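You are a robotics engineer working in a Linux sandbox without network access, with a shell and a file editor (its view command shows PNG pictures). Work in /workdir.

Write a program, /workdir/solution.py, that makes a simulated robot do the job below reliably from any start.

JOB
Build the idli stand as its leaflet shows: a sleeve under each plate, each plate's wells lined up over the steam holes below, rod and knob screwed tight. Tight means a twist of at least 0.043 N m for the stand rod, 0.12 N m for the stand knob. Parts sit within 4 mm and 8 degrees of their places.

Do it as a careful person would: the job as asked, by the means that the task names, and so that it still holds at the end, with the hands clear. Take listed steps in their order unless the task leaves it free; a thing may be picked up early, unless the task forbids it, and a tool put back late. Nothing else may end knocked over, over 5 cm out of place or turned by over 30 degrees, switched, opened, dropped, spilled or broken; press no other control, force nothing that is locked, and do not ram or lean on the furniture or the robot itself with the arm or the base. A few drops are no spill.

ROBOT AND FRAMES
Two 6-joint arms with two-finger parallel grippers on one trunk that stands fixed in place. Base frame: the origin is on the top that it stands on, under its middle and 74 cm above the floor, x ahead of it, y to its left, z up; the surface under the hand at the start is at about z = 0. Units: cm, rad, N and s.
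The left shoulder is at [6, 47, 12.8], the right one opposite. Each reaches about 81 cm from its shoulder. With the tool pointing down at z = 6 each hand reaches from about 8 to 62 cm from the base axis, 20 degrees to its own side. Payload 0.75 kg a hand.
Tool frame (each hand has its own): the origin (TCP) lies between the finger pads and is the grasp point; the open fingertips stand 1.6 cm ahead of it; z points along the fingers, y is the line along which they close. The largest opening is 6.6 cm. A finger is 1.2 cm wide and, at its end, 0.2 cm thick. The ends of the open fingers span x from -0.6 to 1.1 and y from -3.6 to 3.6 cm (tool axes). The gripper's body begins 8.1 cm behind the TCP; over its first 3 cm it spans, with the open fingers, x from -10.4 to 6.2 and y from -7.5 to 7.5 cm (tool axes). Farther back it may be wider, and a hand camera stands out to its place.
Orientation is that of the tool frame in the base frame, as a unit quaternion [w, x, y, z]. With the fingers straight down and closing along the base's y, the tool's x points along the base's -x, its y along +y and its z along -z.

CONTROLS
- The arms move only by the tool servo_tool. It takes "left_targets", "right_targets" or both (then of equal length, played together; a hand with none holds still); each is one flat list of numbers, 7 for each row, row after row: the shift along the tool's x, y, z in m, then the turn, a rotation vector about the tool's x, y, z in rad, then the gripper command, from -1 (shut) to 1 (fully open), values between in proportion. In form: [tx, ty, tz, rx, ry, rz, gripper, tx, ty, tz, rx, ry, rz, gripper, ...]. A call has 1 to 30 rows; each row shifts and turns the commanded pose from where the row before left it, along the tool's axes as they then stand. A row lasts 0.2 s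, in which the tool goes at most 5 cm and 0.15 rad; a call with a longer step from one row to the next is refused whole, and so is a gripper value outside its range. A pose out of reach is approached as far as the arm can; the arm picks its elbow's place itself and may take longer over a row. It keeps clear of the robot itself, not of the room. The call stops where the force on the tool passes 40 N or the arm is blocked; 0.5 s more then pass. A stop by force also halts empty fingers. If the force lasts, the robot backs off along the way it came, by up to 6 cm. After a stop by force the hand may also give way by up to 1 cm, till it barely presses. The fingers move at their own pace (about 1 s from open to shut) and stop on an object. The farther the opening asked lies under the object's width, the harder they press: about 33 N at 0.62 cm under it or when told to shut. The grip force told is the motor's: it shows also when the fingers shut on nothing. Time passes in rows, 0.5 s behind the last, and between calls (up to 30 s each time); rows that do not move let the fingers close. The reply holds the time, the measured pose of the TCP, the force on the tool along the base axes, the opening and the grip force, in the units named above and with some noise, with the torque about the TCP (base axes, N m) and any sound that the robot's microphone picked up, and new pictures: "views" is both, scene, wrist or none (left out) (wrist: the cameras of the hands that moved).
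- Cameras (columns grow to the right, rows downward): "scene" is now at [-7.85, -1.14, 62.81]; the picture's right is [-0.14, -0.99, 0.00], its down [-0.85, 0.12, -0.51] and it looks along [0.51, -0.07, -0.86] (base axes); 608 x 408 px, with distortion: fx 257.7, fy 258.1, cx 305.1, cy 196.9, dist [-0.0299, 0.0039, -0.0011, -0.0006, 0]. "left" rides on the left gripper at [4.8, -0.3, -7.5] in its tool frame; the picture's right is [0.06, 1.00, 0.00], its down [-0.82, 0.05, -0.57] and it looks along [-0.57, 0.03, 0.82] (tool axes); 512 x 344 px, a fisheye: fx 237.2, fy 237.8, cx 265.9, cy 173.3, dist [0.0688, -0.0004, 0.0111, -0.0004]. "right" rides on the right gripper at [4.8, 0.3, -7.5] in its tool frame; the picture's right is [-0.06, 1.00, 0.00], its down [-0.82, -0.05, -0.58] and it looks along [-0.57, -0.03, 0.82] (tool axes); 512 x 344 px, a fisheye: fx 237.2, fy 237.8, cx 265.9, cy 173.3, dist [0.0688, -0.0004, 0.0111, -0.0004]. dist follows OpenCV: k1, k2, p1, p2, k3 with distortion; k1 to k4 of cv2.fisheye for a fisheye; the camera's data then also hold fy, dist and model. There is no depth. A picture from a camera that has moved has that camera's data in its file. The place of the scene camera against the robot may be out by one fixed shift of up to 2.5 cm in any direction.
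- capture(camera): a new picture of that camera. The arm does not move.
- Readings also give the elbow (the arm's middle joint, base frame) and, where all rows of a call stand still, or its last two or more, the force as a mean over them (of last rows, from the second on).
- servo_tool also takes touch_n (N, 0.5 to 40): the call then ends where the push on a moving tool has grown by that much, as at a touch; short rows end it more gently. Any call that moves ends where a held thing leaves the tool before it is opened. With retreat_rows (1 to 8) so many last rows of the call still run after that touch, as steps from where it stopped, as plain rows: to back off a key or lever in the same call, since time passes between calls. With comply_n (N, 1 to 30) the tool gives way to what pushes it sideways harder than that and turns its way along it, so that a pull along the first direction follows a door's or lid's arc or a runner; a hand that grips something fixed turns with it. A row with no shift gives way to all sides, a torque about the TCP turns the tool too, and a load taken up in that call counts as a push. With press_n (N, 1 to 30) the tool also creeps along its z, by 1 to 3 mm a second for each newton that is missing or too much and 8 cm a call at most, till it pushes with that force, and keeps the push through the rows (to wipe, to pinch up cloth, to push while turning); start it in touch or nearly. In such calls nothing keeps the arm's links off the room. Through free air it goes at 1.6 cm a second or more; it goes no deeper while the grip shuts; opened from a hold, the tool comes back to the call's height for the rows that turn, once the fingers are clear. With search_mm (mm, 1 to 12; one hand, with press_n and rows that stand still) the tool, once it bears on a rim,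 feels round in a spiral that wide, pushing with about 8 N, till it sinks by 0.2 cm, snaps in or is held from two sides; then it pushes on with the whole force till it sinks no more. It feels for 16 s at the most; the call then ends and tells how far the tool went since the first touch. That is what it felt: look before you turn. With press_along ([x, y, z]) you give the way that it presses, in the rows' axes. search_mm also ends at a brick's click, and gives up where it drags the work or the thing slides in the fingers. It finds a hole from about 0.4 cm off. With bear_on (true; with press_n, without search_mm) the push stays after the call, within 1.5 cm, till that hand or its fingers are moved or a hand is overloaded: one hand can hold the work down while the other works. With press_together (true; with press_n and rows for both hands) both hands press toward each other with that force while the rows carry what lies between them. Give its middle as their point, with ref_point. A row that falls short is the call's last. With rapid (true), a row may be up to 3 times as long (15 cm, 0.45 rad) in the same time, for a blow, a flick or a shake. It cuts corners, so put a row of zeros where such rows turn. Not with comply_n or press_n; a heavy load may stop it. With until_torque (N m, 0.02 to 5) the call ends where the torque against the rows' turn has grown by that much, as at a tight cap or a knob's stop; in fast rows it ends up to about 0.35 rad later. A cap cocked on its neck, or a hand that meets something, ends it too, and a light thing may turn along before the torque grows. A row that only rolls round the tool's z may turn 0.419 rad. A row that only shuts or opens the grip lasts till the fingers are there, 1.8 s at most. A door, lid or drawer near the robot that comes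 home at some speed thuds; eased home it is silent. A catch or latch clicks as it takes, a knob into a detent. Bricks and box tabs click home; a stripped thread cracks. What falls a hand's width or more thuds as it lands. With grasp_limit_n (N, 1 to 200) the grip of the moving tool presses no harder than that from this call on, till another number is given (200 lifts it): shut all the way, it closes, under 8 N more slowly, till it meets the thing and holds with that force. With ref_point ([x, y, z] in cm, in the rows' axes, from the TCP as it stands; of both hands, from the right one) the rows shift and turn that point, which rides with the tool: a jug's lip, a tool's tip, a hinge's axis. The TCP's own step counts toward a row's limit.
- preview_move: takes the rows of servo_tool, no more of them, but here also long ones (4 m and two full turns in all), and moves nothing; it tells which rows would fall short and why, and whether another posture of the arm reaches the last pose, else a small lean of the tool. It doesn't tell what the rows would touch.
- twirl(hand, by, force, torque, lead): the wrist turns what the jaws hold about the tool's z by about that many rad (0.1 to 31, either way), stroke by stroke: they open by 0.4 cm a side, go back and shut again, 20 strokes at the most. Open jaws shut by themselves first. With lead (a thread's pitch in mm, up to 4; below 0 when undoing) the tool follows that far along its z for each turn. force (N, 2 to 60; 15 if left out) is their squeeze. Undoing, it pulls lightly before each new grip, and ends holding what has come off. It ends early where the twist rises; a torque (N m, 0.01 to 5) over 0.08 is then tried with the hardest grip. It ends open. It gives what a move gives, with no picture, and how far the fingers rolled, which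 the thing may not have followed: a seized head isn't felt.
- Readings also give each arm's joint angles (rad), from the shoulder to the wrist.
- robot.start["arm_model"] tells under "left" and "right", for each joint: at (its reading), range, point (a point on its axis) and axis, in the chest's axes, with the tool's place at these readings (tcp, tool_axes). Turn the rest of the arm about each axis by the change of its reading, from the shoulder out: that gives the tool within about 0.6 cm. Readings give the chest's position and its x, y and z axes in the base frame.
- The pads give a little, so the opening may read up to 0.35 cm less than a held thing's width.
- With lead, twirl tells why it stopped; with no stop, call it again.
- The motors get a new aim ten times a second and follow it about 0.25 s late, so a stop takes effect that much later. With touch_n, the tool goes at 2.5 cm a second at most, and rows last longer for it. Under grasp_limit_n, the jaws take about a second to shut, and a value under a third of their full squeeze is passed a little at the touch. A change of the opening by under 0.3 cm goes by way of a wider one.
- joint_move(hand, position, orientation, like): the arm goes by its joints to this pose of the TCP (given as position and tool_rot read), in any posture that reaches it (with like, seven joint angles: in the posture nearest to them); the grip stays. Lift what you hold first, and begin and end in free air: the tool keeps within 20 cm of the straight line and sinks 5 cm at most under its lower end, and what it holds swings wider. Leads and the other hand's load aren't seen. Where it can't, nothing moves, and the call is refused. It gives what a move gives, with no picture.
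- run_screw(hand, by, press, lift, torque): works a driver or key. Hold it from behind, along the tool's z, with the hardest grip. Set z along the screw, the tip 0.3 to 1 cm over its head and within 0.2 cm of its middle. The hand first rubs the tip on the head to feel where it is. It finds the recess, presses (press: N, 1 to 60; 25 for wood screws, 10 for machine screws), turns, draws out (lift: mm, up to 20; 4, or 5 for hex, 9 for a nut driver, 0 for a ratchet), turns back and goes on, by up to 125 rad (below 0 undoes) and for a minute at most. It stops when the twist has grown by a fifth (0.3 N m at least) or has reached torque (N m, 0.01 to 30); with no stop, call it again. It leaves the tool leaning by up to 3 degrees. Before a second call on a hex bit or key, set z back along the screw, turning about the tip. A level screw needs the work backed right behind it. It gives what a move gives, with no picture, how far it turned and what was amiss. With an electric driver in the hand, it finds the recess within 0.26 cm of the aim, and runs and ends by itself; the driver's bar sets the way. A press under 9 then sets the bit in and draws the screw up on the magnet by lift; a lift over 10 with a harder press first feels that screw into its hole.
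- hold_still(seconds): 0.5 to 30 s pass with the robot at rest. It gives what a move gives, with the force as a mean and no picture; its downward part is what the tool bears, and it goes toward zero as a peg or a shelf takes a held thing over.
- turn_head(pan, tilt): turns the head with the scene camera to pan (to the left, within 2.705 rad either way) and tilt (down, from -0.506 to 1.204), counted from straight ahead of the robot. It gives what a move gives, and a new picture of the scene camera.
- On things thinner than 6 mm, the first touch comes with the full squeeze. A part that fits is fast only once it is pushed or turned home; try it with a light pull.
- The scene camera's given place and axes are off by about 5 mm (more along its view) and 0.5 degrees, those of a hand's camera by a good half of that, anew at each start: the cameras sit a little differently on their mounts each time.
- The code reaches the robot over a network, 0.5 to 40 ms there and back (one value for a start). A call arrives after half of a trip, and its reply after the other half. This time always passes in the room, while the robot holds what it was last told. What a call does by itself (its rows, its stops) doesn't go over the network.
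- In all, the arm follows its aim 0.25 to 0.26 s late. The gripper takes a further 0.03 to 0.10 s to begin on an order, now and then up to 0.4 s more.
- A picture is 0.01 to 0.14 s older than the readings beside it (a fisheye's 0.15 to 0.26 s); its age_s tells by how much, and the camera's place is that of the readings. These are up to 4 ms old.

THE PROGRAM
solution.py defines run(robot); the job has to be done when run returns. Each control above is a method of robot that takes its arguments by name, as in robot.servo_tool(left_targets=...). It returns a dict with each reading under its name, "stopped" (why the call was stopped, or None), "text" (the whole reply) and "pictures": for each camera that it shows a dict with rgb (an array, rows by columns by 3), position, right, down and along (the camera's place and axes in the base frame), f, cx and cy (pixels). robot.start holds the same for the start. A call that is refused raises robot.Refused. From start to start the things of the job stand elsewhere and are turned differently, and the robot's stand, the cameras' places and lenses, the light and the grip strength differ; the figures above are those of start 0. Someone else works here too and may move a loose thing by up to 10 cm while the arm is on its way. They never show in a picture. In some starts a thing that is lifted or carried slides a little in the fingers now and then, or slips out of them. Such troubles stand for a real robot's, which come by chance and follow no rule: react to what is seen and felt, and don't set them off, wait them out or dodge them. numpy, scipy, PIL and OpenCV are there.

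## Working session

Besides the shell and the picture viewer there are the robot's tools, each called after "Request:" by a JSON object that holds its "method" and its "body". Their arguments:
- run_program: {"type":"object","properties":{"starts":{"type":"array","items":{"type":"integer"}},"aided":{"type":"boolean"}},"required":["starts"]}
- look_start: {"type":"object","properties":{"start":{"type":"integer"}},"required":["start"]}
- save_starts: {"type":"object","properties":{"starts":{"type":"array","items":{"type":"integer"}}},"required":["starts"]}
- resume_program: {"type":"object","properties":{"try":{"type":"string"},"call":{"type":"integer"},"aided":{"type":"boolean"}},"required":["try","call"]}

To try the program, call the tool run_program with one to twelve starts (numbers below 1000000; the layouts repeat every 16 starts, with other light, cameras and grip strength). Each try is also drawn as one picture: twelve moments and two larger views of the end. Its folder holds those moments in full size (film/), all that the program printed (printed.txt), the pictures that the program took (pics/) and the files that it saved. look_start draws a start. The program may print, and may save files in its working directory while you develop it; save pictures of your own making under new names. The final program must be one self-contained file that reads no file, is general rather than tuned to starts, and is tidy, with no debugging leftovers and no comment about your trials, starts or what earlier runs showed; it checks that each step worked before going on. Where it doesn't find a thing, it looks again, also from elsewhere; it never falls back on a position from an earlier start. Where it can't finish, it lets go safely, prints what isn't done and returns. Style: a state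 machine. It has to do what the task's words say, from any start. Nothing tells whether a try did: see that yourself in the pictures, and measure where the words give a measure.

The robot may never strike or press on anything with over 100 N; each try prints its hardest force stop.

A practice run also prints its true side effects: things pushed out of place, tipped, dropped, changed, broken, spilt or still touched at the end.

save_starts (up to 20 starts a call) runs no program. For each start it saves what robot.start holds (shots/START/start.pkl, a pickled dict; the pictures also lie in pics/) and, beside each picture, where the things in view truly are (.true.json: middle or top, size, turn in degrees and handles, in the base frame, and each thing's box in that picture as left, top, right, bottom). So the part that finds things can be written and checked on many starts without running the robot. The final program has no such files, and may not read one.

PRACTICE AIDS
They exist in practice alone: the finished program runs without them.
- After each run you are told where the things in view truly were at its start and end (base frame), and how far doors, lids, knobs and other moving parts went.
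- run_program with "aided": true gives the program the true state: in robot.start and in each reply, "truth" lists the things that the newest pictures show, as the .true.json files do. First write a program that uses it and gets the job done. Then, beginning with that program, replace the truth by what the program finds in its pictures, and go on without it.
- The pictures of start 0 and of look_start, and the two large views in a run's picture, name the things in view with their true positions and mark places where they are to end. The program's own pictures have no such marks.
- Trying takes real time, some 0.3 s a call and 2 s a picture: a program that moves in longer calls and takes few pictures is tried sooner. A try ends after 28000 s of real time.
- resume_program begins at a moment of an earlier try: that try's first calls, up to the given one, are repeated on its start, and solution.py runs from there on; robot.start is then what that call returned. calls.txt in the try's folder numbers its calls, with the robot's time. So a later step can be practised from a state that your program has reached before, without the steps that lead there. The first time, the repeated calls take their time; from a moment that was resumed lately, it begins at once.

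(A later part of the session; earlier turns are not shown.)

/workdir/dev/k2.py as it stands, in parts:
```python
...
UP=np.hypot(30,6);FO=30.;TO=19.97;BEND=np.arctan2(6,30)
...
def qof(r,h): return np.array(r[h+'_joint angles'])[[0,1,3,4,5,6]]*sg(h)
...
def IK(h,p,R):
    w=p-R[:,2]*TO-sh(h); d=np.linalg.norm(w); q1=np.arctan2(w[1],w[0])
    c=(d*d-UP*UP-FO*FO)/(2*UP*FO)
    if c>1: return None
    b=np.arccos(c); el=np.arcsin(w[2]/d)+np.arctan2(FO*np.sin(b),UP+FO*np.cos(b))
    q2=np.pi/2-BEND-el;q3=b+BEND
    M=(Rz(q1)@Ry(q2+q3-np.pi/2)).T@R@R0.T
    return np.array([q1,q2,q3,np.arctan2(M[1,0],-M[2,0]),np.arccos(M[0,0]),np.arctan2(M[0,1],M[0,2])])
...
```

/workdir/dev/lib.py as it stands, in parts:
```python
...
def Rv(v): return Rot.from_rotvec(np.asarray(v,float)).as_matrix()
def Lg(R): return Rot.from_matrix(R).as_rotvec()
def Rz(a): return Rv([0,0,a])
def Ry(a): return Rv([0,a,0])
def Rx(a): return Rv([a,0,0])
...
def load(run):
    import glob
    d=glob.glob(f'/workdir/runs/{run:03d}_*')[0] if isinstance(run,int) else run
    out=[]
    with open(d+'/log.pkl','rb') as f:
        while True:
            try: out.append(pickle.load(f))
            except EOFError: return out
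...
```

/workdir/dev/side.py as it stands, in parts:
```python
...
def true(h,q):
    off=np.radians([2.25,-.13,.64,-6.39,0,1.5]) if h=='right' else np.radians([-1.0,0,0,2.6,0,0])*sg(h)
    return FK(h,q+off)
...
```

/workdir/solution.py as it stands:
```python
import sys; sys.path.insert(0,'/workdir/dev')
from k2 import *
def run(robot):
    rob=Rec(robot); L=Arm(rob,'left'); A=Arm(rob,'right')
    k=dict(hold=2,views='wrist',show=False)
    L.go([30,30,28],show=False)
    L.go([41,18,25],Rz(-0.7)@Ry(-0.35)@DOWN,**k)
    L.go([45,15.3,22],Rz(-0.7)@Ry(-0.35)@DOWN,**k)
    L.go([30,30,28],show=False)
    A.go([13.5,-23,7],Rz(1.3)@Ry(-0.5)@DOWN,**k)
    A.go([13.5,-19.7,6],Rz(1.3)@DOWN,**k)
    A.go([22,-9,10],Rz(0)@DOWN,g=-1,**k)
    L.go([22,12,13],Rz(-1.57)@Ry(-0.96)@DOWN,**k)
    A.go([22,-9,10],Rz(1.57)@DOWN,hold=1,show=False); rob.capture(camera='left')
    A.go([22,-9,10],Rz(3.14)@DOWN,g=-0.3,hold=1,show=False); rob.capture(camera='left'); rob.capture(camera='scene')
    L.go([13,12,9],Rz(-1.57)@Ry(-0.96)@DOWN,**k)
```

```bash
cd /workdir; cat dev/lib.py dev/k2.py dev/build.py; cat dev/fit2.py dev/kin.py
```

```text
import numpy as np, pickle, cv2
from scipy.spatial.transform import Rotation as Rot
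np.set_printoptions(precision=3,suppress=True,linewidth=170)
def qR(q): return Rot.from_quat([q[1],q[2],q[3],q[0]]).as_matrix()
def Rq(R):
    q=Rot.from_matrix(R).as_quat(); return [float(v) for v in (q[3],q[0],q[1],q[2])]
DOWN=np.diag([-1.,1,-1])
def Rv(v): return Rot.from_rotvec(np.asarray(v,float)).as_matrix()
def Lg(R): return Rot.from_matrix(R).as_rotvec()
def Rz(a): return Rv([0,0,a])
def Ry(a): return Rv([0,a,0])
def Rx(a): return Rv([a,0,0])
def rows(p0,R0,p1,R1,g,v=4.,w=0.14):
    rv=Lg(R0.T@R1)
    n=int(max(1,np.ceil(np.linalg.norm(p1-p0)/v),np.ceil(np.linalg.norm(rv)/w)))
    out=[];R=R0
    for i in range(n):
        out.append([float(x) for x in list(R.T@(p1-p0)/n/100)+list(rv/n)+[g]])
        R=R@Rv(rv/n)
    return out
class Rec:
    def __init__(s,robot):
        s.robot=robot; s.start=robot.start; s.Refused=robot.Refused; s.f=open('log.pkl','wb'); s.n=0
        pickle.dump(('start',{},robot.start,None),s.f); s.note=None; s.last=robot.start
    def __getattr__(s,name):
        fn=getattr(s.robot,name)
        def call(**kw):
            r=fn(**kw); s.n+=1
            pickle.dump((name,kw,r,s.note),s.f); s.f.flush()
            if 'left_position' in r: s.last=r
            return r
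        return call
def load(run):
    import glob
    d=glob.glob(f'/workdir/runs/{run:03d}_*')[0] if isinstance(run,int) else run
    out=[]
    with open(d+'/log.pkl','rb') as f:
        while True:
            try: out.append(pickle.load(f))
            except EOFError: return out
class Arm:
    def __init__(s,rob,h):
        s.rob=rob;s.h=h;s.g=1.; s.sync()
    def sync(s): s.p,s.R=s.read()
    def read(s): return np.array(s.rob.last[s.h+'_position']),qR(s.rob.last[s.h+'_tool_rot'])
    def go(s,p=None,R=None,g=None,v=4.,w=0.14,hold=0,show=True,**kw):
        p=s.p if p is None else np.array(p,float); R=s.R if R is None else R
        if g is not None: s.g=g
        rs=rows(s.p,s.R,p,R,s.g,v,w)+[[0,0,0,0,0,0,s.g]]*hold
        s.p,s.R=p,R
        s.rob.note=(s.h,p,R)
        while rs:
            k=dict(kw)
            if len(rs)>30: k.pop('views',None)
            r=s.rob.servo_tool(**{s.h+'_targets':sum(rs[:30],[])},**k); rs=rs[30:]
            if r['stopped']: break
        pm,Rm=s.read()
        if show: print(s.rob.n,s.h[0],'aim',p.round(2),'err',(pm-p).round(2),'ang',np.degrees(Lg(Rm@R.T)).round(1),'F',r[s.h+'_contact_force'],'w',r[s.h+'_grip_width'],r[s.h+'_grip_force'],r['stopped'] or '')
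        return r
class Cam:
    def __init__(s,p):
        s.rgb=p.get('rgb'); s.p=np.array(p['position'],float)
        R=np.array([p['right'],p['down'],p['along']],float).T
        u,_,vt=np.linalg.svd(R); s.R=u@vt
        s.f=np.array([p['f'],p['fy']]); s.c=np.array([p['cx'],p['cy']]); s.k=np.array(p['dist'],float); s.fish=p['model']=='fisheye'
    def pix(s,X):
        X=np.asarray(X,float); k=s.k
        if s.fish:
            r=np.hypot(X[...,0],X[...,1])+1e-12; t=np.arctan2(r,X[...,2]); t2=t*t
            d=t*(1+t2*(k[0]+t2*(k[1]+t2*(k[2]+t2*k[3]))))
            return X[...,:2]*(d/r)[...,None]*s.f+s.c
        x=X[...,0]/X[...,2];y=X[...,1]/X[...,2];r2=x*x+y*y; a=1+r2*(k[0]+r2*(k[1]+r2*k[4]))
        return np.stack([x*a+2*k[2]*x*y+k[3]*(r2+2*x*x),y*a+k[2]*(r2+2*y*y)+2*k[3]*x*y],-1)*s.f+s.c
    def proj(s,X): return s.pix((np.asarray(X,float)-s.p)@s.R)
    def ray(s,uv):
        uv=np.asarray(uv,float); m=(uv-s.c)/s.f; k=s.k
        if s.fish:
            d=np.hypot(m[...,0],m[...,1])+1e-12; t=d.copy()
            for _ in range(12):
                t2=t*t; t=d/(1+t2*(k[0]+t2*(k[1]+t2*(k[2]+t2*k[3]))))
            return np.concatenate([m*(np.sin(t)/d)[...,None],np.cos(t)[...,None]],-1)
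        x=m.copy()
        for _ in range(8):
            x=x+m-(s.pix(np.concatenate([x,np.ones_like(x[...,:1])],-1))-s.c)/s.f
        v=np.concatenate([x,np.ones_like(x[...,:1])],-1); return v/np.linalg.norm(v,axis=-1,keepdims=True)
    def onz(s,uv,z):
        d=s.ray(uv)@s.R.T; return s.p+d*((z-s.p[2])/d[...,2])[...,None]
import sys; sys.path.insert(0,'/workdir/dev')
from lib import *
UP=np.hypot(30,6);FO=30.;TO=19.97;BEND=np.arctan2(6,30)
R0=Ry(-np.pi/2)@DOWN
def sh(h): return np.array([6,47. if h=='left' else -47.,12.8])
def sg(h): return np.array([-1,1,1,-1,1,-1.]) if h=='left' else np.ones(6)
def qof(r,h): return np.array(r[h+'_joint angles'])[[0,1,3,4,5,6]]*sg(h)
def FK(h,q):
    A=Rz(q[0]); e=sh(h)+A@Ry(q[1]+BEND-np.pi/2)[:,0]*UP; B=A@Ry(q[1]+q[2]-np.pi/2); w=e+B[:,0]*FO
    R=B@Rx(q[3])@Ry(q[4])@Rx(q[5])@R0; return w+R[:,2]*TO,R
def IK(h,p,R):
    w=p-R[:,2]*TO-sh(h); d=np.linalg.norm(w); q1=np.arctan2(w[1],w[0])
    c=(d*d-UP*UP-FO*FO)/(2*UP*FO)
    if c>1: return None
    b=np.arccos(c); el=np.arcsin(w[2]/d)+np.arctan2(FO*np.sin(b),UP+FO*np.cos(b))
    q2=np.pi/2-BEND-el;q3=b+BEND
    M=(Rz(q1)@Ry(q2+q3-np.pi/2)).T@R@R0.T
    return np.array([q1,q2,q3,np.arctan2(M[1,0],-M[2,0]),np.arccos(M[0,0]),np.arctan2(M[0,1],M[0,2])])
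if __name__=='__main__':
    L=load('/workdir/runs/004_start0'); E=[];qp=None
    for i,(nm,kw,r,note) in enumerate(L[:50]):
        if i<2: continue
        h='right'; q=qof(r,h); p,R=FK(h,q); E.append(np.r_[p-r[h+'_position'],Lg(R@qR(r[h+'_tool_rot']).T)])
        qc=IK(h,note[1],note[2])
        if qp is not None: print(i,'dcmd',((qc-qp)*1000).round(0).astype(int),'moved',((q-qm)*1000).round(0).astype(int),'cmd-meas',((qc-q)*1000).round(0).astype(int))
        qp=qc;qm=q
    print(np.mean(E,0),np.std(E,0))
import glob,sys
src=''.join(open(f).read() for f in sorted(glob.glob('/workdir/src/*.py')))
open('/workdir/dev/core.py','w').write(src.rstrip()+'\n')
if len(sys.argv)>1: open('/workdir/solution.py','w').write(src.rstrip()+'\n')
import sys; sys.path.insert(0,'/workdir/dev')
from fit1 import *
G=[3.85,2.55,1.52,0.505,6.98]
def truecam(cam,plates,R0,p0,rads=(14,9,5,3,2)):
    R,p=R0,p0
    for rad in rads:
        D=[]
        for c,yaw in plates:
            Rp=Rz(np.radians(yaw-30)); t=R.T@(np.r_[c[:2],0]-p)
            if t[2]<1 or np.linalg.norm(t)>50: continue
            m,n,ok=search(cam,R.T@Rp,t,G,rad); P,N,K=model(G); ok&=K!=2 if np.linalg.norm(t)>25 else ok
            D.append((P[ok]@Rp.T+np.r_[c[:2],0],m[ok],n[ok]))
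        if not D: return None
        P,m,n=[np.vstack([d[k] for d in D]) for k in range(3)]
        if len(P)<30: return None
        for it in range(5):
            X=(P-p)@R; e=((cam.pix(X)-m)*n).sum(1)
            g=np.stack([((cam.pix(X+1e-4*a)-m)*n).sum(1)-e for a in np.eye(3)],1)/1e-4
            J=np.hstack([np.cross(X,g),g]); sc=max(0.4,rad/(2+it)); w=1/(1+(e/sc)**2)
            x=-np.linalg.solve(J.T@(J*w[:,None])+np.diag([300.]*3+[3]*3)*(rad>3),J.T@(w*e))
            R=R@Rv(x[:3]).T; p=p-R@x[3:]
    return R,p,(abs(e)<0.7).sum(),len(P),np.median(abs(e))
if __name__=='__main__':
  import warnings; warnings.simplefilter('ignore')
  OUT={}
  for run in sys.argv[1:]:
    L=load('/workdir/runs/'+run); rng=np.random.default_rng(0); OUT[run]=[]
    prev={}
    for i,(nm,kw,r,note) in enumerate(L):
      for h in ('left','right'):
        if h not in r.get('pictures',{}) or h+'_position' not in r: continue
        c=Cam(r['pictures'][h]); pl=[(np.array(t['centre']),t['yaw']) for t in r['truth'] if t['name']=='idli plate']
        Rt=qR(r[h+'_tool_rot']); pt=np.array(r[h+'_position'])
        best=None
        for k in range(25):
            if k==0 and h in prev: dR,dp=prev[h]
            else: dR,dp=Rv(rng.normal(0,0.04,3)),rng.normal(0,0.3,3)
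            x=truecam(c,pl,dR@c.R,pt+dp+dR@(c.p-pt))
            if x and (best is None or x[2]>best[2]): best=x
            if best and best[2]>0.8*best[3] and best[2]>110: break
        if not best or best[2]<0.65*best[3]: continue
        dR=best[0]@c.R.T; dp=best[1]-dR@(c.p-pt)-pt; prev[h]=dR,dp
        OUT[run].append((i,h,best[0],best[1],dR,dp))
        print(i,h[0],pt.round(1),'dp',dp.round(2),'dR',np.degrees(Lg(dR)).round(2),best[2],best[3],round(best[4],2))
    pickle.dump(OUT[run],open('/workdir/runs/'+run+'/true.pkl','wb'))
import sys; sys.path.insert(0,'/workdir/dev')
from lib import *
from scipy.optimize import least_squares
JI=[0,1,3,4,5,6]
def fk(m,q,chest=np.array([0,0,12.8])):
    R=np.eye(3);t=chest.copy(); ax=[];pt=[]
    for j in JI:
        a=np.array(m['axis'][j]);a/=np.linalg.norm(a);p=np.array(m['point'][j])
        ax.append(R@a);pt.append(R@p+t)
        Q=Rv(a*(q[j]-m['at'][j])); t=t+R@(p-Q@p); R=R@Q
    return R@np.array(m['tcp'])+t,R@np.array(m['tool_axes']).T,np.array(ax),np.array(pt)
def data(run,hand):
    L=load('/workdir/runs/'+run); m=L[0][2]['arm_model'][hand]; D=[]
    for i,h,R,p,dR,dp in pickle.load(open('/workdir/runs/'+run+'/true.pkl','rb')):
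        if h!=hand: continue
        r=L[i][2]; q=np.array(r[h+'_joint angles']); c=Cam(r['pictures'][h])
        tp,tR,ax,pt=fk(m,q)
        D.append(dict(i=i,q=q,ax=ax,pt=pt,tp=np.array(r[h+'_position']),tR=qR(r[h+'_tool_rot']),cR=c.R,cp=c.p,R=R,p=p,fkerr=tp-r[h+'_position'],r=r))
    return D
def grav(d):
    ms=[(0.5,(d['pt'][1]+d['pt'][2])/2,1),(0.6,(d['pt'][2]+d['pt'][4])/2,2),(0.8,d['pt'][4]*.6+d['tp']*.4,4)]
    return np.array([sum(m*0.0981*np.dot(np.cross(c-d['pt'][j],[0,0,-1]),d['ax'][j]) for m,c,k in ms if j<=k) for j in range(6)])
def pred(d,dq,mount,base=np.zeros(6)):
    R=d['cR']@Rv(mount[:3]); p=d['cp']+d['cR']@mount[3:]
    for j in range(5,-1,-1):
        Q=Rv(d['ax'][j]*dq[j]); R=Q@R; p=d['pt'][j]+Q@(p-d['pt'][j])
    Q=Rv(base[:3]); return Q@R,d['pt'][0]+Q@(p-d['pt'][0])+base[3:]
def res(d,R,p):
    dR=d['R']@R.T; v=R[:,2]*15
    return np.r_[Lg(dR)*15,d['p']+dR@v-p-v]
if __name__=='__main__':
    for run in sys.argv[2:]:
        D=data(run,sys.argv[1]); print(len(D),np.abs([d['fkerr'] for d in D]).max(0))
        for d in D: d['g']=grav(d)
        for name,pr in (('off+mount',[10]*6+[1e-5]*6+[.1]*3+[1]*3+[1e-5]*6),('+grav',[10]*6+[1]*6+[.1]*3+[1]*3+[1e-5]*6),('+base',[10]*6+[1]*6+[.1]*3+[1]*3+[.1]*3+[2]*3)):
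            pr=np.array(pr)
            f=lambda x:np.concatenate([res(d,*pred(d,x[:6]+x[6:12]*d['g'],x[12:18],x[18:])) for d in D]+[0.05*x/pr])
            s=least_squares(f,np.zeros(24),loss='soft_l1',f_scale=0.1); x=s.x; E=s.fun[:-24].reshape(-1,6)
            print(name,'off',np.degrees(x[:6]).round(2),'g',np.degrees(x[6:12]).round(2),'mount',np.degrees(x[12:15]).round(2),x[15:18].round(2),'base',np.degrees(x[18:21]).round(2),x[21:].round(2)); print('   med',np.median(abs(E),0),'rms',E.std(0))
        if len(sys.argv)==3:
            for d,e in zip(D,E): print(d['i'],np.degrees(e[:3]/15).round(2),e[3:].round(2))
```

View /workdir/start0/pics/000_scene.png

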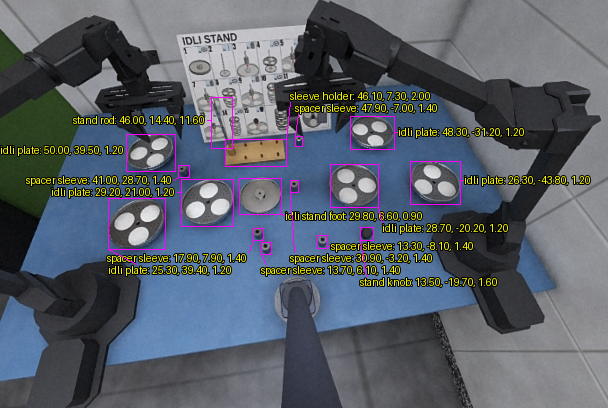

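```bash
cd /workdir; cat solution.py; cat dev/mont.py; ls runs/006_start0 runs/006_start0/pics; python3 - <<'E'
import json,glob
for s in (0,):
    seen=set()
    for f in sorted(glob.glob(f'shots/{s}/**/*.true.json',recursive=True)):
        d=json.load(open(f))
        print(f); 
        for t in (d if isinstance(d,list) else d.get('things',[])): print(t)
        break
E
```

```text
import sys; sys.path.insert(0,'/workdir/dev')
from k2 import *
def run(robot):
    rob=Rec(robot); L=Arm(rob,'left'); A=Arm(rob,'right')
    k=dict(hold=2,views='wrist',show=False)
    L.go([30,30,28],show=False)
    L.go([41,18,25],Rz(-0.7)@Ry(-0.35)@DOWN,**k)
    L.go([45,15.3,22],Rz(-0.7)@Ry(-0.35)@DOWN,**k)
    L.go([30,30,28],show=False)
    A.go([13.5,-23,7],Rz(1.3)@Ry(-0.5)@DOWN,**k)
    A.go([13.5,-19.7,6],Rz(1.3)@DOWN,**k)
    A.go([22,-9,10],Rz(0)@DOWN,g=-1,**k)
    L.go([22,12,13],Rz(-1.57)@Ry(-0.96)@DOWN,**k)
    A.go([22,-9,10],Rz(1.57)@DOWN,hold=1,show=False); rob.capture(camera='left')
    A.go([22,-9,10],Rz(3.14)@DOWN,g=-0.3,hold=1,show=False); rob.capture(camera='left'); rob.capture(camera='scene')
    L.go([13,12,9],Rz(-1.57)@Ry(-0.96)@DOWN,**k)
import sys,cv2,numpy as np
# usage: mont.py out cols scale [rot] files...
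out,cols,sc=sys.argv[1],int(sys.argv[2]),float(sys.argv[3]); fs=sys.argv[4:]
rot=False
if fs[0]=='rot': rot=True; fs=fs[1:]
ims=[]
for f in fs:
    im=cv2.imread(f)
    if rot and 'scene' not in f: im=im[::-1,::-1].copy()
    im=cv2.resize(im,None,fx=sc,fy=sc,interpolation=cv2.INTER_CUBIC if sc>1 else cv2.INTER_AREA)
    cv2.putText(im,f.split('/')[-1][:-4],(4,14),0,0.45,(0,255,255),1); ims.append(im)
H=max(i.shape[0] for i in ims);W=max(i.shape[1] for i in ims)
ims=[cv2.copyMakeBorder(i,0,H-i.shape[0],0,W-i.shape[1],0) for i in ims]
while len(ims)%cols: ims.append(np.zeros_like(ims[0]))
cv2.imwrite(out,np.vstack([np.hstack(ims[i:i+cols]) for i in range(0,len(ims),cols)]))
runs/006_start0:
calls.txt
film
film.png
log.pkl
pics
printed.txt
solution.py

runs/006_start0/pics:
000_left.json
000_left.png
000_right.json
000_right.png
000_scene.json
000_scene.png
002_left.json
002_left.png
003_left.json
003_left.png
006_right.json
006_right.png
007_right.json
007_right.png
008_right.json
008_right.png
010_left.json
010_left.png
013_left.json
013_left.png
015_left.json
015_left.png
016_scene.json
016_scene.png
017_left.json
017_left.png
shots/0/pics/000_left.true.json
{'name': 'idli stand foot', 'centre': [29.8, 6.6, 0.9], 'size': [11.6, 11.6, 1.8], 'yaw': -90.0, 'tilt': 0, 'foot_top_z': [0.0, 1.8], 'box': [76, -15, 177, 94]}
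{'name': 'spacer sleeve', 'centre': [30.9, -3.2, 1.4], 'size': [2.2, 2.2, 2.8], 'yaw': -56.0, 'tilt': 0, 'foot_top_z': [0.0, 2.8], 'box': [49, 46, 78, 71]}
{'name': 'idli plate', 'centre': [29.2, 21.0, 1.2], 'size': [14.0, 14.0, 2.4], 'yaw': -90.0, 'tilt': 0, 'foot_top_z': [0.0, 2.4], 'box': [167, -31, 299, 95]}
{'name': 'spacer sleeve', 'centre': [17.9, 7.9, 1.4], 'size': [2.2, 2.2, 2.8], 'yaw': -7.0, 'tilt': 0, 'foot_top_z': [0.0, 2.8], 'box': [105, -76, 148, -37]}
{'name': 'idli plate', 'centre': [28.7, -20.2, 1.2], 'size': [14.0, 14.0, 2.4], 'yaw': -68.0, 'tilt': 0, 'foot_top_z': [0.0, 2.4], 'box': [-29, -6, 38, 108]}
{'name': 'spacer sleeve', 'centre': [41.0, 28.7, 1.4], 'size': [2.2, 2.2, 2.8], 'yaw': -178.0, 'tilt': 0, 'foot_top_z': [0.0, 2.8], 'box': [282, 119, 302, 141]}
{'name': 'idli plate', 'centre': [25.3, 39.4, 1.2], 'size': [14.0, 14.0, 2.4], 'yaw': -17.0, 'tilt': 0, 'foot_top_z': [0.0, 2.4], 'box': [326, -51, 456, 86]}
{'name': 'spacer sleeve', 'centre': [13.3, -8.1, 1.4], 'size': [2.2, 2.2, 2.8], 'yaw': -135.0, 'tilt': 0, 'foot_top_z': [0.0, 2.8], 'box': [13, -79, 47, -44]}
{'name': 'idli plate', 'centre': [26.3, -43.8, 1.2], 'size': [14.0, 14.0, 2.4], 'yaw': 135.0, 'tilt': 0, 'foot_top_z': [0.0, 2.4]}
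{'name': 'spacer sleeve', 'centre': [47.9, -7.0, 1.4], 'size': [2.2, 2.2, 2.8], 'yaw': 36.0, 'tilt': 0, 'foot_top_z': [0.0, 2.8]}
{'name': 'idli plate', 'centre': [50.0, 39.5, 1.2], 'size': [14.0, 14.0, 2.4], 'yaw': -3.0, 'tilt': 0, 'foot_top_z': [0.0, 2.4], 'box': [308, 157, 384, 226]}
{'name': 'spacer sleeve', 'centre': [13.7, 6.1, 1.4], 'size': [2.2, 2.2, 2.8], 'yaw': -176.0, 'tilt': 0, 'foot_top_z': [0.0, 2.8], 'box': [87, -110, 139, -64]}
{'name': 'idli plate', 'centre': [48.3, -31.2, 1.2], 'size': [14.0, 14.0, 2.4], 'yaw': 93.0, 'tilt': 0, 'foot_top_z': [0.0, 2.4], 'box': [-33, 126, 16, 173]}
{'name': 'stand rod', 'centre': [46.0, 14.4, 11.6], 'size': [0.8, 0.8, 21.1], 'yaw': -91.0, 'tilt': 1, 'foot_top_z': [1.0, 22.1], 'box': [140, 166, 188, 256]}
{'name': 'stand knob', 'centre': [13.5, -19.7, 1.6], 'size': [3.0, 3.0, 3.2], 'yaw': 64.0, 'tilt': 0, 'foot_top_z': [0.0, 3.2]}
{'name': 'sleeve holder', 'centre': [46.1, 7.3, 2.0], 'size': [18.5, 8.4, 4.0], 'yaw': -91.0, 'tilt': 0, 'foot_top_z': [0.0, 4.0], 'box': [88, 121, 207, 183]}
```

```bash
cd /workdir; python3 dev/mont.py pics/m.png 3 1 rot runs/006_start0/pics/00{2,3}_left.png runs/006_start0/pics/00{6,7,8}_right.png runs/006_start0/pics/01{0,3,5,7}_left.png; ls runs/003_start0/pics
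```

```text
000_left.json
000_left.png
000_right.json
000_right.png
000_scene.json
000_scene.png
008_scene.json
008_scene.png
010_right.json
010_right.png
011_right.json
011_right.png
012_right.json
012_right.png
015_right.json
015_right.png
016_right.json
016_right.png
018_right.json
018_right.png
020_right.json
020_right.png
021_right.json
021_right.png
```

View /workdir/pics/m.png

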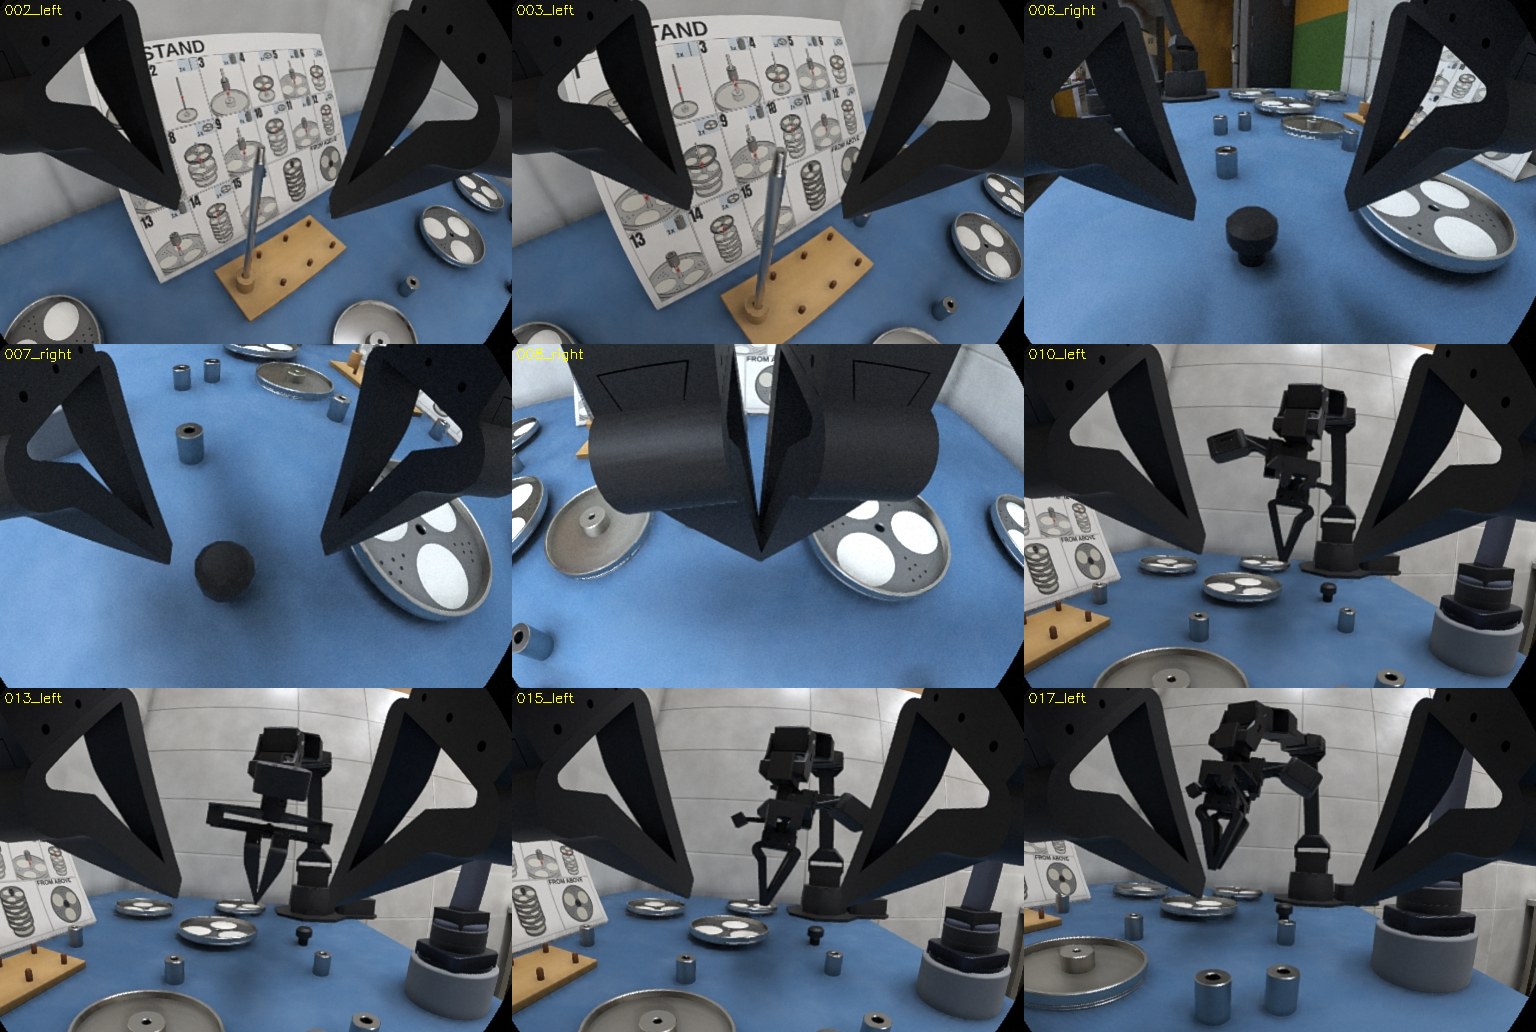

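```bash
cd /workdir; cat dev/fit1.py | head -40; cat dev/fing2.py | head -40; cat > dev/fr1.py <<'E'
import sys; sys.path.insert(0,'/workdir/dev')
from k2 import *
def grav(q):
    A=Rz(q[0]); e=A@Ry(q[1]+BEND-np.pi/2)[:,0]*UP; B=A@Ry(q[1]+q[2]-np.pi/2); w=e+B[:,0]*FO
    C=B@Rx(q[3]); D=C@Ry(q[4]); t=w+D[:,0]*TO
    ax=[np.array([0,0,1.]),A[:,1],A[:,1],B[:,0],C[:,1],D[:,0]]; pt=[0*e,0*e,e,w,w,w]
    ms=[(0.5,e/2,1),(0.6,(e+w)/2,2),(0.8,w*.6+t*.4,5)]
    return np.array([sum(m*0.0981*np.dot(np.cross(c-pt[j],[0,0,-1]),ax[j]) for m,c,k in ms if j<=k) for j in range(6)])
for run in ('004_start0','004_start16','005_start2','005_start5','005_start9','005_start12'):
  L=load('/workdir/runs/'+run)
  for h in ('left','right'):
    D=[];qm=None;qp=None
    for i,(nm,kw,r,note) in enumerate(L):
        if nm!='servo_tool' or note is None or note[0]!=h: continue
        if r['stopped'] or any('out of reach' in k for k in r): qp=None; continue
        q=qof(r,h); qc=IK(h,note[1],note[2])
        if qc is None: qp=None; continue
        # direction near the end of the move
        if qp is not None:
            p0,Ra=pp; p1,Rb=note[1],note[2]
            qn=IK(h,p1+0.15*(p0-p1),Rb@Rv(0.15*Lg(Rb.T@Ra)))
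            if qn is not None: D.append((qc-q,qc-qn,grav(q)))
        qp=qc; pp=note[1],note[2]
    if len(D)<8: continue
    lag,mv,g=[np.array([d[k] for d in D]) for k in range(3)]
    print(run,h,len(D))
    for j in range(6):
        ok=(abs(mv[:,j])>0.006)&(abs(lag[:,j])<0.06); s=np.sign(mv[ok,j]); gg=g[ok,j]
        A=np.stack([s,s*abs(gg),gg],1) if j in(1,2) else np.stack([s,gg],1) if j in (3,4) else s[:,None]
        x=np.linalg.lstsq(A,lag[ok,j]*1000,rcond=None)[0]
        print('  j',j,ok.sum(),x.round(1),'res',np.std(A@x-lag[ok,j]*1000).round(1),'g range',gg.min().round(2),gg.max().round(2))
E
python3 dev/fr1.py
```

```text
import sys; sys.path.insert(0,'/workdir/dev')
from fit0 import *
def ring(c,r,n,ph=0):
    a=np.arange(n)*2*np.pi/n+ph; e=np.stack([np.cos(a),np.sin(a),0*a],1); return np.array(c)+r*e,e
import functools
def model(g): return _model(tuple(g))
@functools.lru_cache(8)
def _model(g):
    d,rw,zf,rh,ro=g; P=[];N=[];K=[]
    for k in range(3):
        a=k*2*np.pi/3; p,e=ring([d*np.cos(a),d*np.sin(a),zf],rw,48); P.append(p);N.append(e);K+=[0]*48
    p,e=ring([0,0,zf],rh,16);P.append(p);N.append(e);K+=[1]*16
    p,e=ring([0,0,2.4],ro,90);P.append(p);N.append(e);K+=[2]*90
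    return np.vstack(P),np.vstack(N),np.array(K)
G0=[3.9,2.45,1.5,0.55,7.0]
def search(cam,R,t,g,rad):
    P,N,K=model(g); X=P@R.T+t; uv=cam.pix(X)
    T=np.cross([0,0,1.],N)@R.T; tv=cam.pix(X+T*0.01)-uv; n=np.stack([tv[:,1],-tv[:,0]],1); n/=np.linalg.norm(n,axis=1)[:,None]
    n*=np.sign((n*(cam.pix(X+N@R.T*0.01)-uv)).sum(1))[:,None]
    s=np.arange(-rad-2,rad+2.01,0.25); q=uv[:,None]+n[:,None]*s[None,:,None]
    if not hasattr(cam,'im'): cam.im=gaussian_filter(cam.rgb[...,0].astype(float),0.7)
    im=cam.im
    v=map_coordinates(im,[q[...,1],q[...,0]],order=1,cval=np.nan)
    gr=(v[:,:-4]-v[:,4:]); gr[K==1]*=-1; gr=np.nan_to_num(gr,nan=-99)[:,6:-6]; ss=s[8:-8]
    j=np.clip(gr.argmax(1),1,len(ss)-2); i=np.arange(len(j)); a,b,c=gr[i,j-1],gr[i,j],gr[i,j+1]
    off=ss[j]+0.25*np.clip(0.5*(a-c)/(a-2*b+c-1e-9),-1,1)
    ok=(b>8)&(np.nanmin(np.nan_to_num(v,nan=0)[:,:],1)>=np.where(K==1,0.1,42))
    return uv+n*off[:,None],n,ok
def fitplate(cam,R,t,g=G0,rads=(8,4,2,2)):
    for rad in rads:
        m,n,ok=search(cam,R,t,g,rad); P,N,K=model(g)
        if ok.sum()<40: return None
        f=lambda x:((cam.pix(P[ok]@(Rv(x[:3])@R).T+t+x[3:])-m[ok])*n[ok]).sum(1)
        s=least_squares(f,np.zeros(6),loss='cauchy',f_scale=max(0.3,rad/5)); R=Rv(s.x[:3])@R;t=t+s.x[3:]
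    return R,t,m,n,ok,np.median(abs(s.fun))
def initplate(cam,near):
    B=blobs(cam)
    if len(B)<2: return None
    best=None
    for i in range(len(B)):
import sys,pickle; sys.path.insert(0,'/workdir/dev')
from core import *
np.set_printoptions(precision=3,suppress=True,linewidth=170)
MOUNT={'left':nudge([-0.490,-0.461,1.459,4.74,-.31,-7.45]),'right':nudge([-0.468,-0.498,1.575,4.74,.30,-7.45])}
def fingers(w,g):
    xb,xf,y0,sb,sf,yb,yf,xo=g; out=[]
    for s in (-1,1):
        y=w/2+y0
        out+=[line((xb+.2*sb,s*(y+.2*yb),1.4),(xb+5*sb,s*(y+5*yb),-3.4),-X,20,DARK),line((xb+.15,s*y,1.6),(xf-.15,s*y,1.6),Z,8,DARK),line((xo+.3*sf,s*(y+.1+.3*yf),1.3),(xo+3.2*sf,s*(y+.1+3.2*yf),-1.6),X,14,DARK)]
    return np.vstack(out)
g=np.array([0,1.,0.0,-.17,.3,.065,.3,1.0]); V=[]
for h in MOUNT:
    for s in range(16):
        st=pickle.load(open(f'shots/{s}/start.pkl','rb')); v=View(st['pictures'][h]); v.pose=MOUNT[h]; V.append([v,h,np.eye(4)])
for it in range(4):
    D=[]
    for e in V:
        v=e[0]; o=fingers(6.59,g)
        if it==0:
            G=pose(np.array(list(itertools.product(np.arange(-.8,.81,.15),repeat=3)))); e[2]=G[scores(v,o,G,2).argmax()]
        m=match(v,lambda eye:o,e[2],[.005]*3+[.5]*3,(8,5,3,2) if it<2 else (3,2,1.5)); e[2]=m.pose; e[3:]=[m.quality]
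        D.append(find_edges(v,o,m.local,4 if it<2 else 2))
    def f(x):
        gg=g.copy(); gg[[0,2,3,4,5,7]]=x[:6]; o=fingers(6.59,gg); r=[]
        for k,(e,(fd,n,w,_)) in enumerate(zip(V,D)):
            y=x[6+6*k:12+6*k]; r+=[((e[0].project(carry(nudge(y),o[:,:3]))-fd)*n).sum(1)*w,y/([.005]*3+[.3]*3)*.3]
        return np.concatenate(r)
    s=least_squares(f,np.r_[g[[0,2,3,4,5,7]],np.ravel([nudge_of(e[2]) for e in V])],loss='soft_l1',f_scale=.4,max_nfev=8); g[[0,2,3,4,5,7]]=s.x[:6]; g[1]=g[0]+.95
    M=s.x[6:].reshape(-1,6)
    for e,m in zip(V,M): e[2]=nudge(m)
    print(g,'mean',M[:16].mean(0),M[16:].mean(0),'sd',M.std(0),'q',np.sort([e[3] for e in V])[[0,3,16]])
for s_ in (2,5,9,12):
    for k,h in enumerate(MOUNT): print(s_,h,nudge_of(inverse(MOUNT[h])@inverse(V[16*k+s_][2])@MOUNT[h])[3:])
004_start0 right 47
  j 0 6 [0.4] res 1.6 g range 0.0 0.0
  j 1 9 [19.8 -2.5  0.5] res 4.7 g range 1.88 5.92
  j 2 12 [-34.6  13.   -0.4] res 6.6 g range 2.68 3.24
  j 3 4 [14.3 76.3] res 2.0 g range -0.2 0.24
  j 4 12 [2.8 9.3] res 4.8 g range -0.27 0.01
  j 5 9 [2.7] res 3.2 g range -0.0 0.0
004_start16 right 47
  j 0 6 [0.7] res 1.2 g range 0.0 0.0
  j 1 9 [ 7.3  0.6 -0.6] res 1.5 g range 1.86 5.92
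  j 2 12 [-18.7   8.5  -0.7] res 3.4 g range 2.67 3.24
  j 3 4 [14.4 88.2] res 2.8 g range -0.2 0.24
  j 4 12 [ 3.8 -4.8] res 3.4 g range -0.27 0.01
  j 5 9 [2.5] res 4.9 g range -0.0 0.0
005_start2 left 17
  j 0 16 [-1.6] res 5.9 g range 0.0 0.0
  j 1 17 [-0.2  2.3 -1.1] res 6.1 g range 2.14 7.47
  j 2 17 [-50.1  18.4  -0.5] res 9.1 g range 2.94 3.35
  j 3 14 [ 4.4 65.2] res 7.3 g range -0.2 0.23
  j 4 15 [  3.3 -27.9] res 6.6 g range -0.14 0.26
  j 5 17 [6.5] res 8.2 g range -0.0 0.0
005_start2 right 15
  j 0 13 [-0.7] res 4.0 g range 0.0 0.0
  j 1 12 [16.1 -1.9 -0.6] res 5.2 g range 2.06 6.15
  j 2 14 [ 9.3 -1.1 -1.7] res 10.1 g range 2.69 3.33
  j 3 12 [ 1.2 -5.8] res 5.2 g range -0.26 0.18
  j 4 13 [ 5.1 -0.4] res 8.2 g range -0.22 0.1
  j 5 14 [1.6] res 4.4 g range -0.0 0.0
005_start5 left 17
  j 0 15 [-1.4] res 7.0 g range 0.0 0.0
  j 1 17 [ 9.1  0.2 -0.7] res 5.2 g range 1.61 6.51
  j 2 17 [ 60.3 -17.4  -0.6] res 6.7 g range 2.76 3.32
  j 3 15 [ 3.8 53.6] res 7.5 g range -0.13 0.26
  j 4 14 [  1.8 -23.3] res 4.1 g range -0.23 0.09
  j 5 17 [1.1] res 7.2 g range -0.0 0.0
005_start5 right 17
  j 0 17 [3.4] res 7.8 g range 0.0 0.0
  j 1 17 [ 3.2  1.4 -1.7] res 3.9 g range 1.55 7.06
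  j 2 17 [16.3 -3.6 -0.3] res 5.4 g range 2.69 3.39
  j 3 14 [7.  9.4] res 6.8 g range -0.14 0.3
  j 4 14 [  1.6 -10.7] res 3.7 g range -0.21 0.28
  j 5 17 [-0.4] res 10.0 g range -0.0 0.0
005_start9 left 17
  j 0 14 [-3.4] res 8.0 g range 0.0 0.0
  j 1 16 [ 1.8  1.8 -0.1] res 5.2 g range 1.53 7.31
  j 2 16 [24.3 -5.2 -2.5] res 6.7 g range 2.81 3.28
  j 3 15 [ 5.  39.5] res 7.4 g range -0.17 0.19
  j 4 16 [  4.9 -15.9] res 5.4 g range -0.32 0.28
  j 5 17 [-0.1] res 6.9 g range -0.0 0.0
005_start9 right 12
  j 0 11 [2.] res 1.8 g range 0.0 0.0
  j 1 9 [11.1 -0.5 -0.9] res 2.0 g range 1.87 6.07
  j 2 11 [-26.   10.3   0. ] res 2.9 g range 2.61 3.22
  j 3 10 [-1.5  8.8] res 10.6 g range -0.22 0.3
  j 4 11 [  3.9 -25.5] res 10.0 g range -0.27 0.08
  j 5 11 [9.4] res 15.2 g range -0.0 0.0
005_start12 left 17
  j 0 17 [-0.9] res 3.8 g range 0.0 0.0
  j 1 16 [ 3.6  1.3 -0.9] res 4.7 g range 1.71 6.87
  j 2 17 [-40.4  15.7  -1.7] res 5.6 g range 2.74 3.43
  j 3 12 [ -2.7 -15. ] res 6.5 g range -0.28 0.16
  j 4 16 [ 4.5 10.7] res 3.6 g range -0.28 0.27
  j 5 17 [3.3] res 5.8 g range -0.0 0.0
005_start12 right 17
  j 0 15 [4.9] res 12.4 g range 0.0 0.0
  j 1 14 [7.3 0.4 0.2] res 5.6 g range 1.48 6.69
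  j 2 16 [-3.1  3.3 -2. ] res 3.5 g range 2.75 3.33
  j 3 15 [ 9.6 77.6] res 8.7 g range -0.22 0.25
  j 4 16 [ 3.7 13.4] res 3.8 g range -0.2 0.13
  j 5 16 [2.5] res 11.1 g range -0.0 0.0
```

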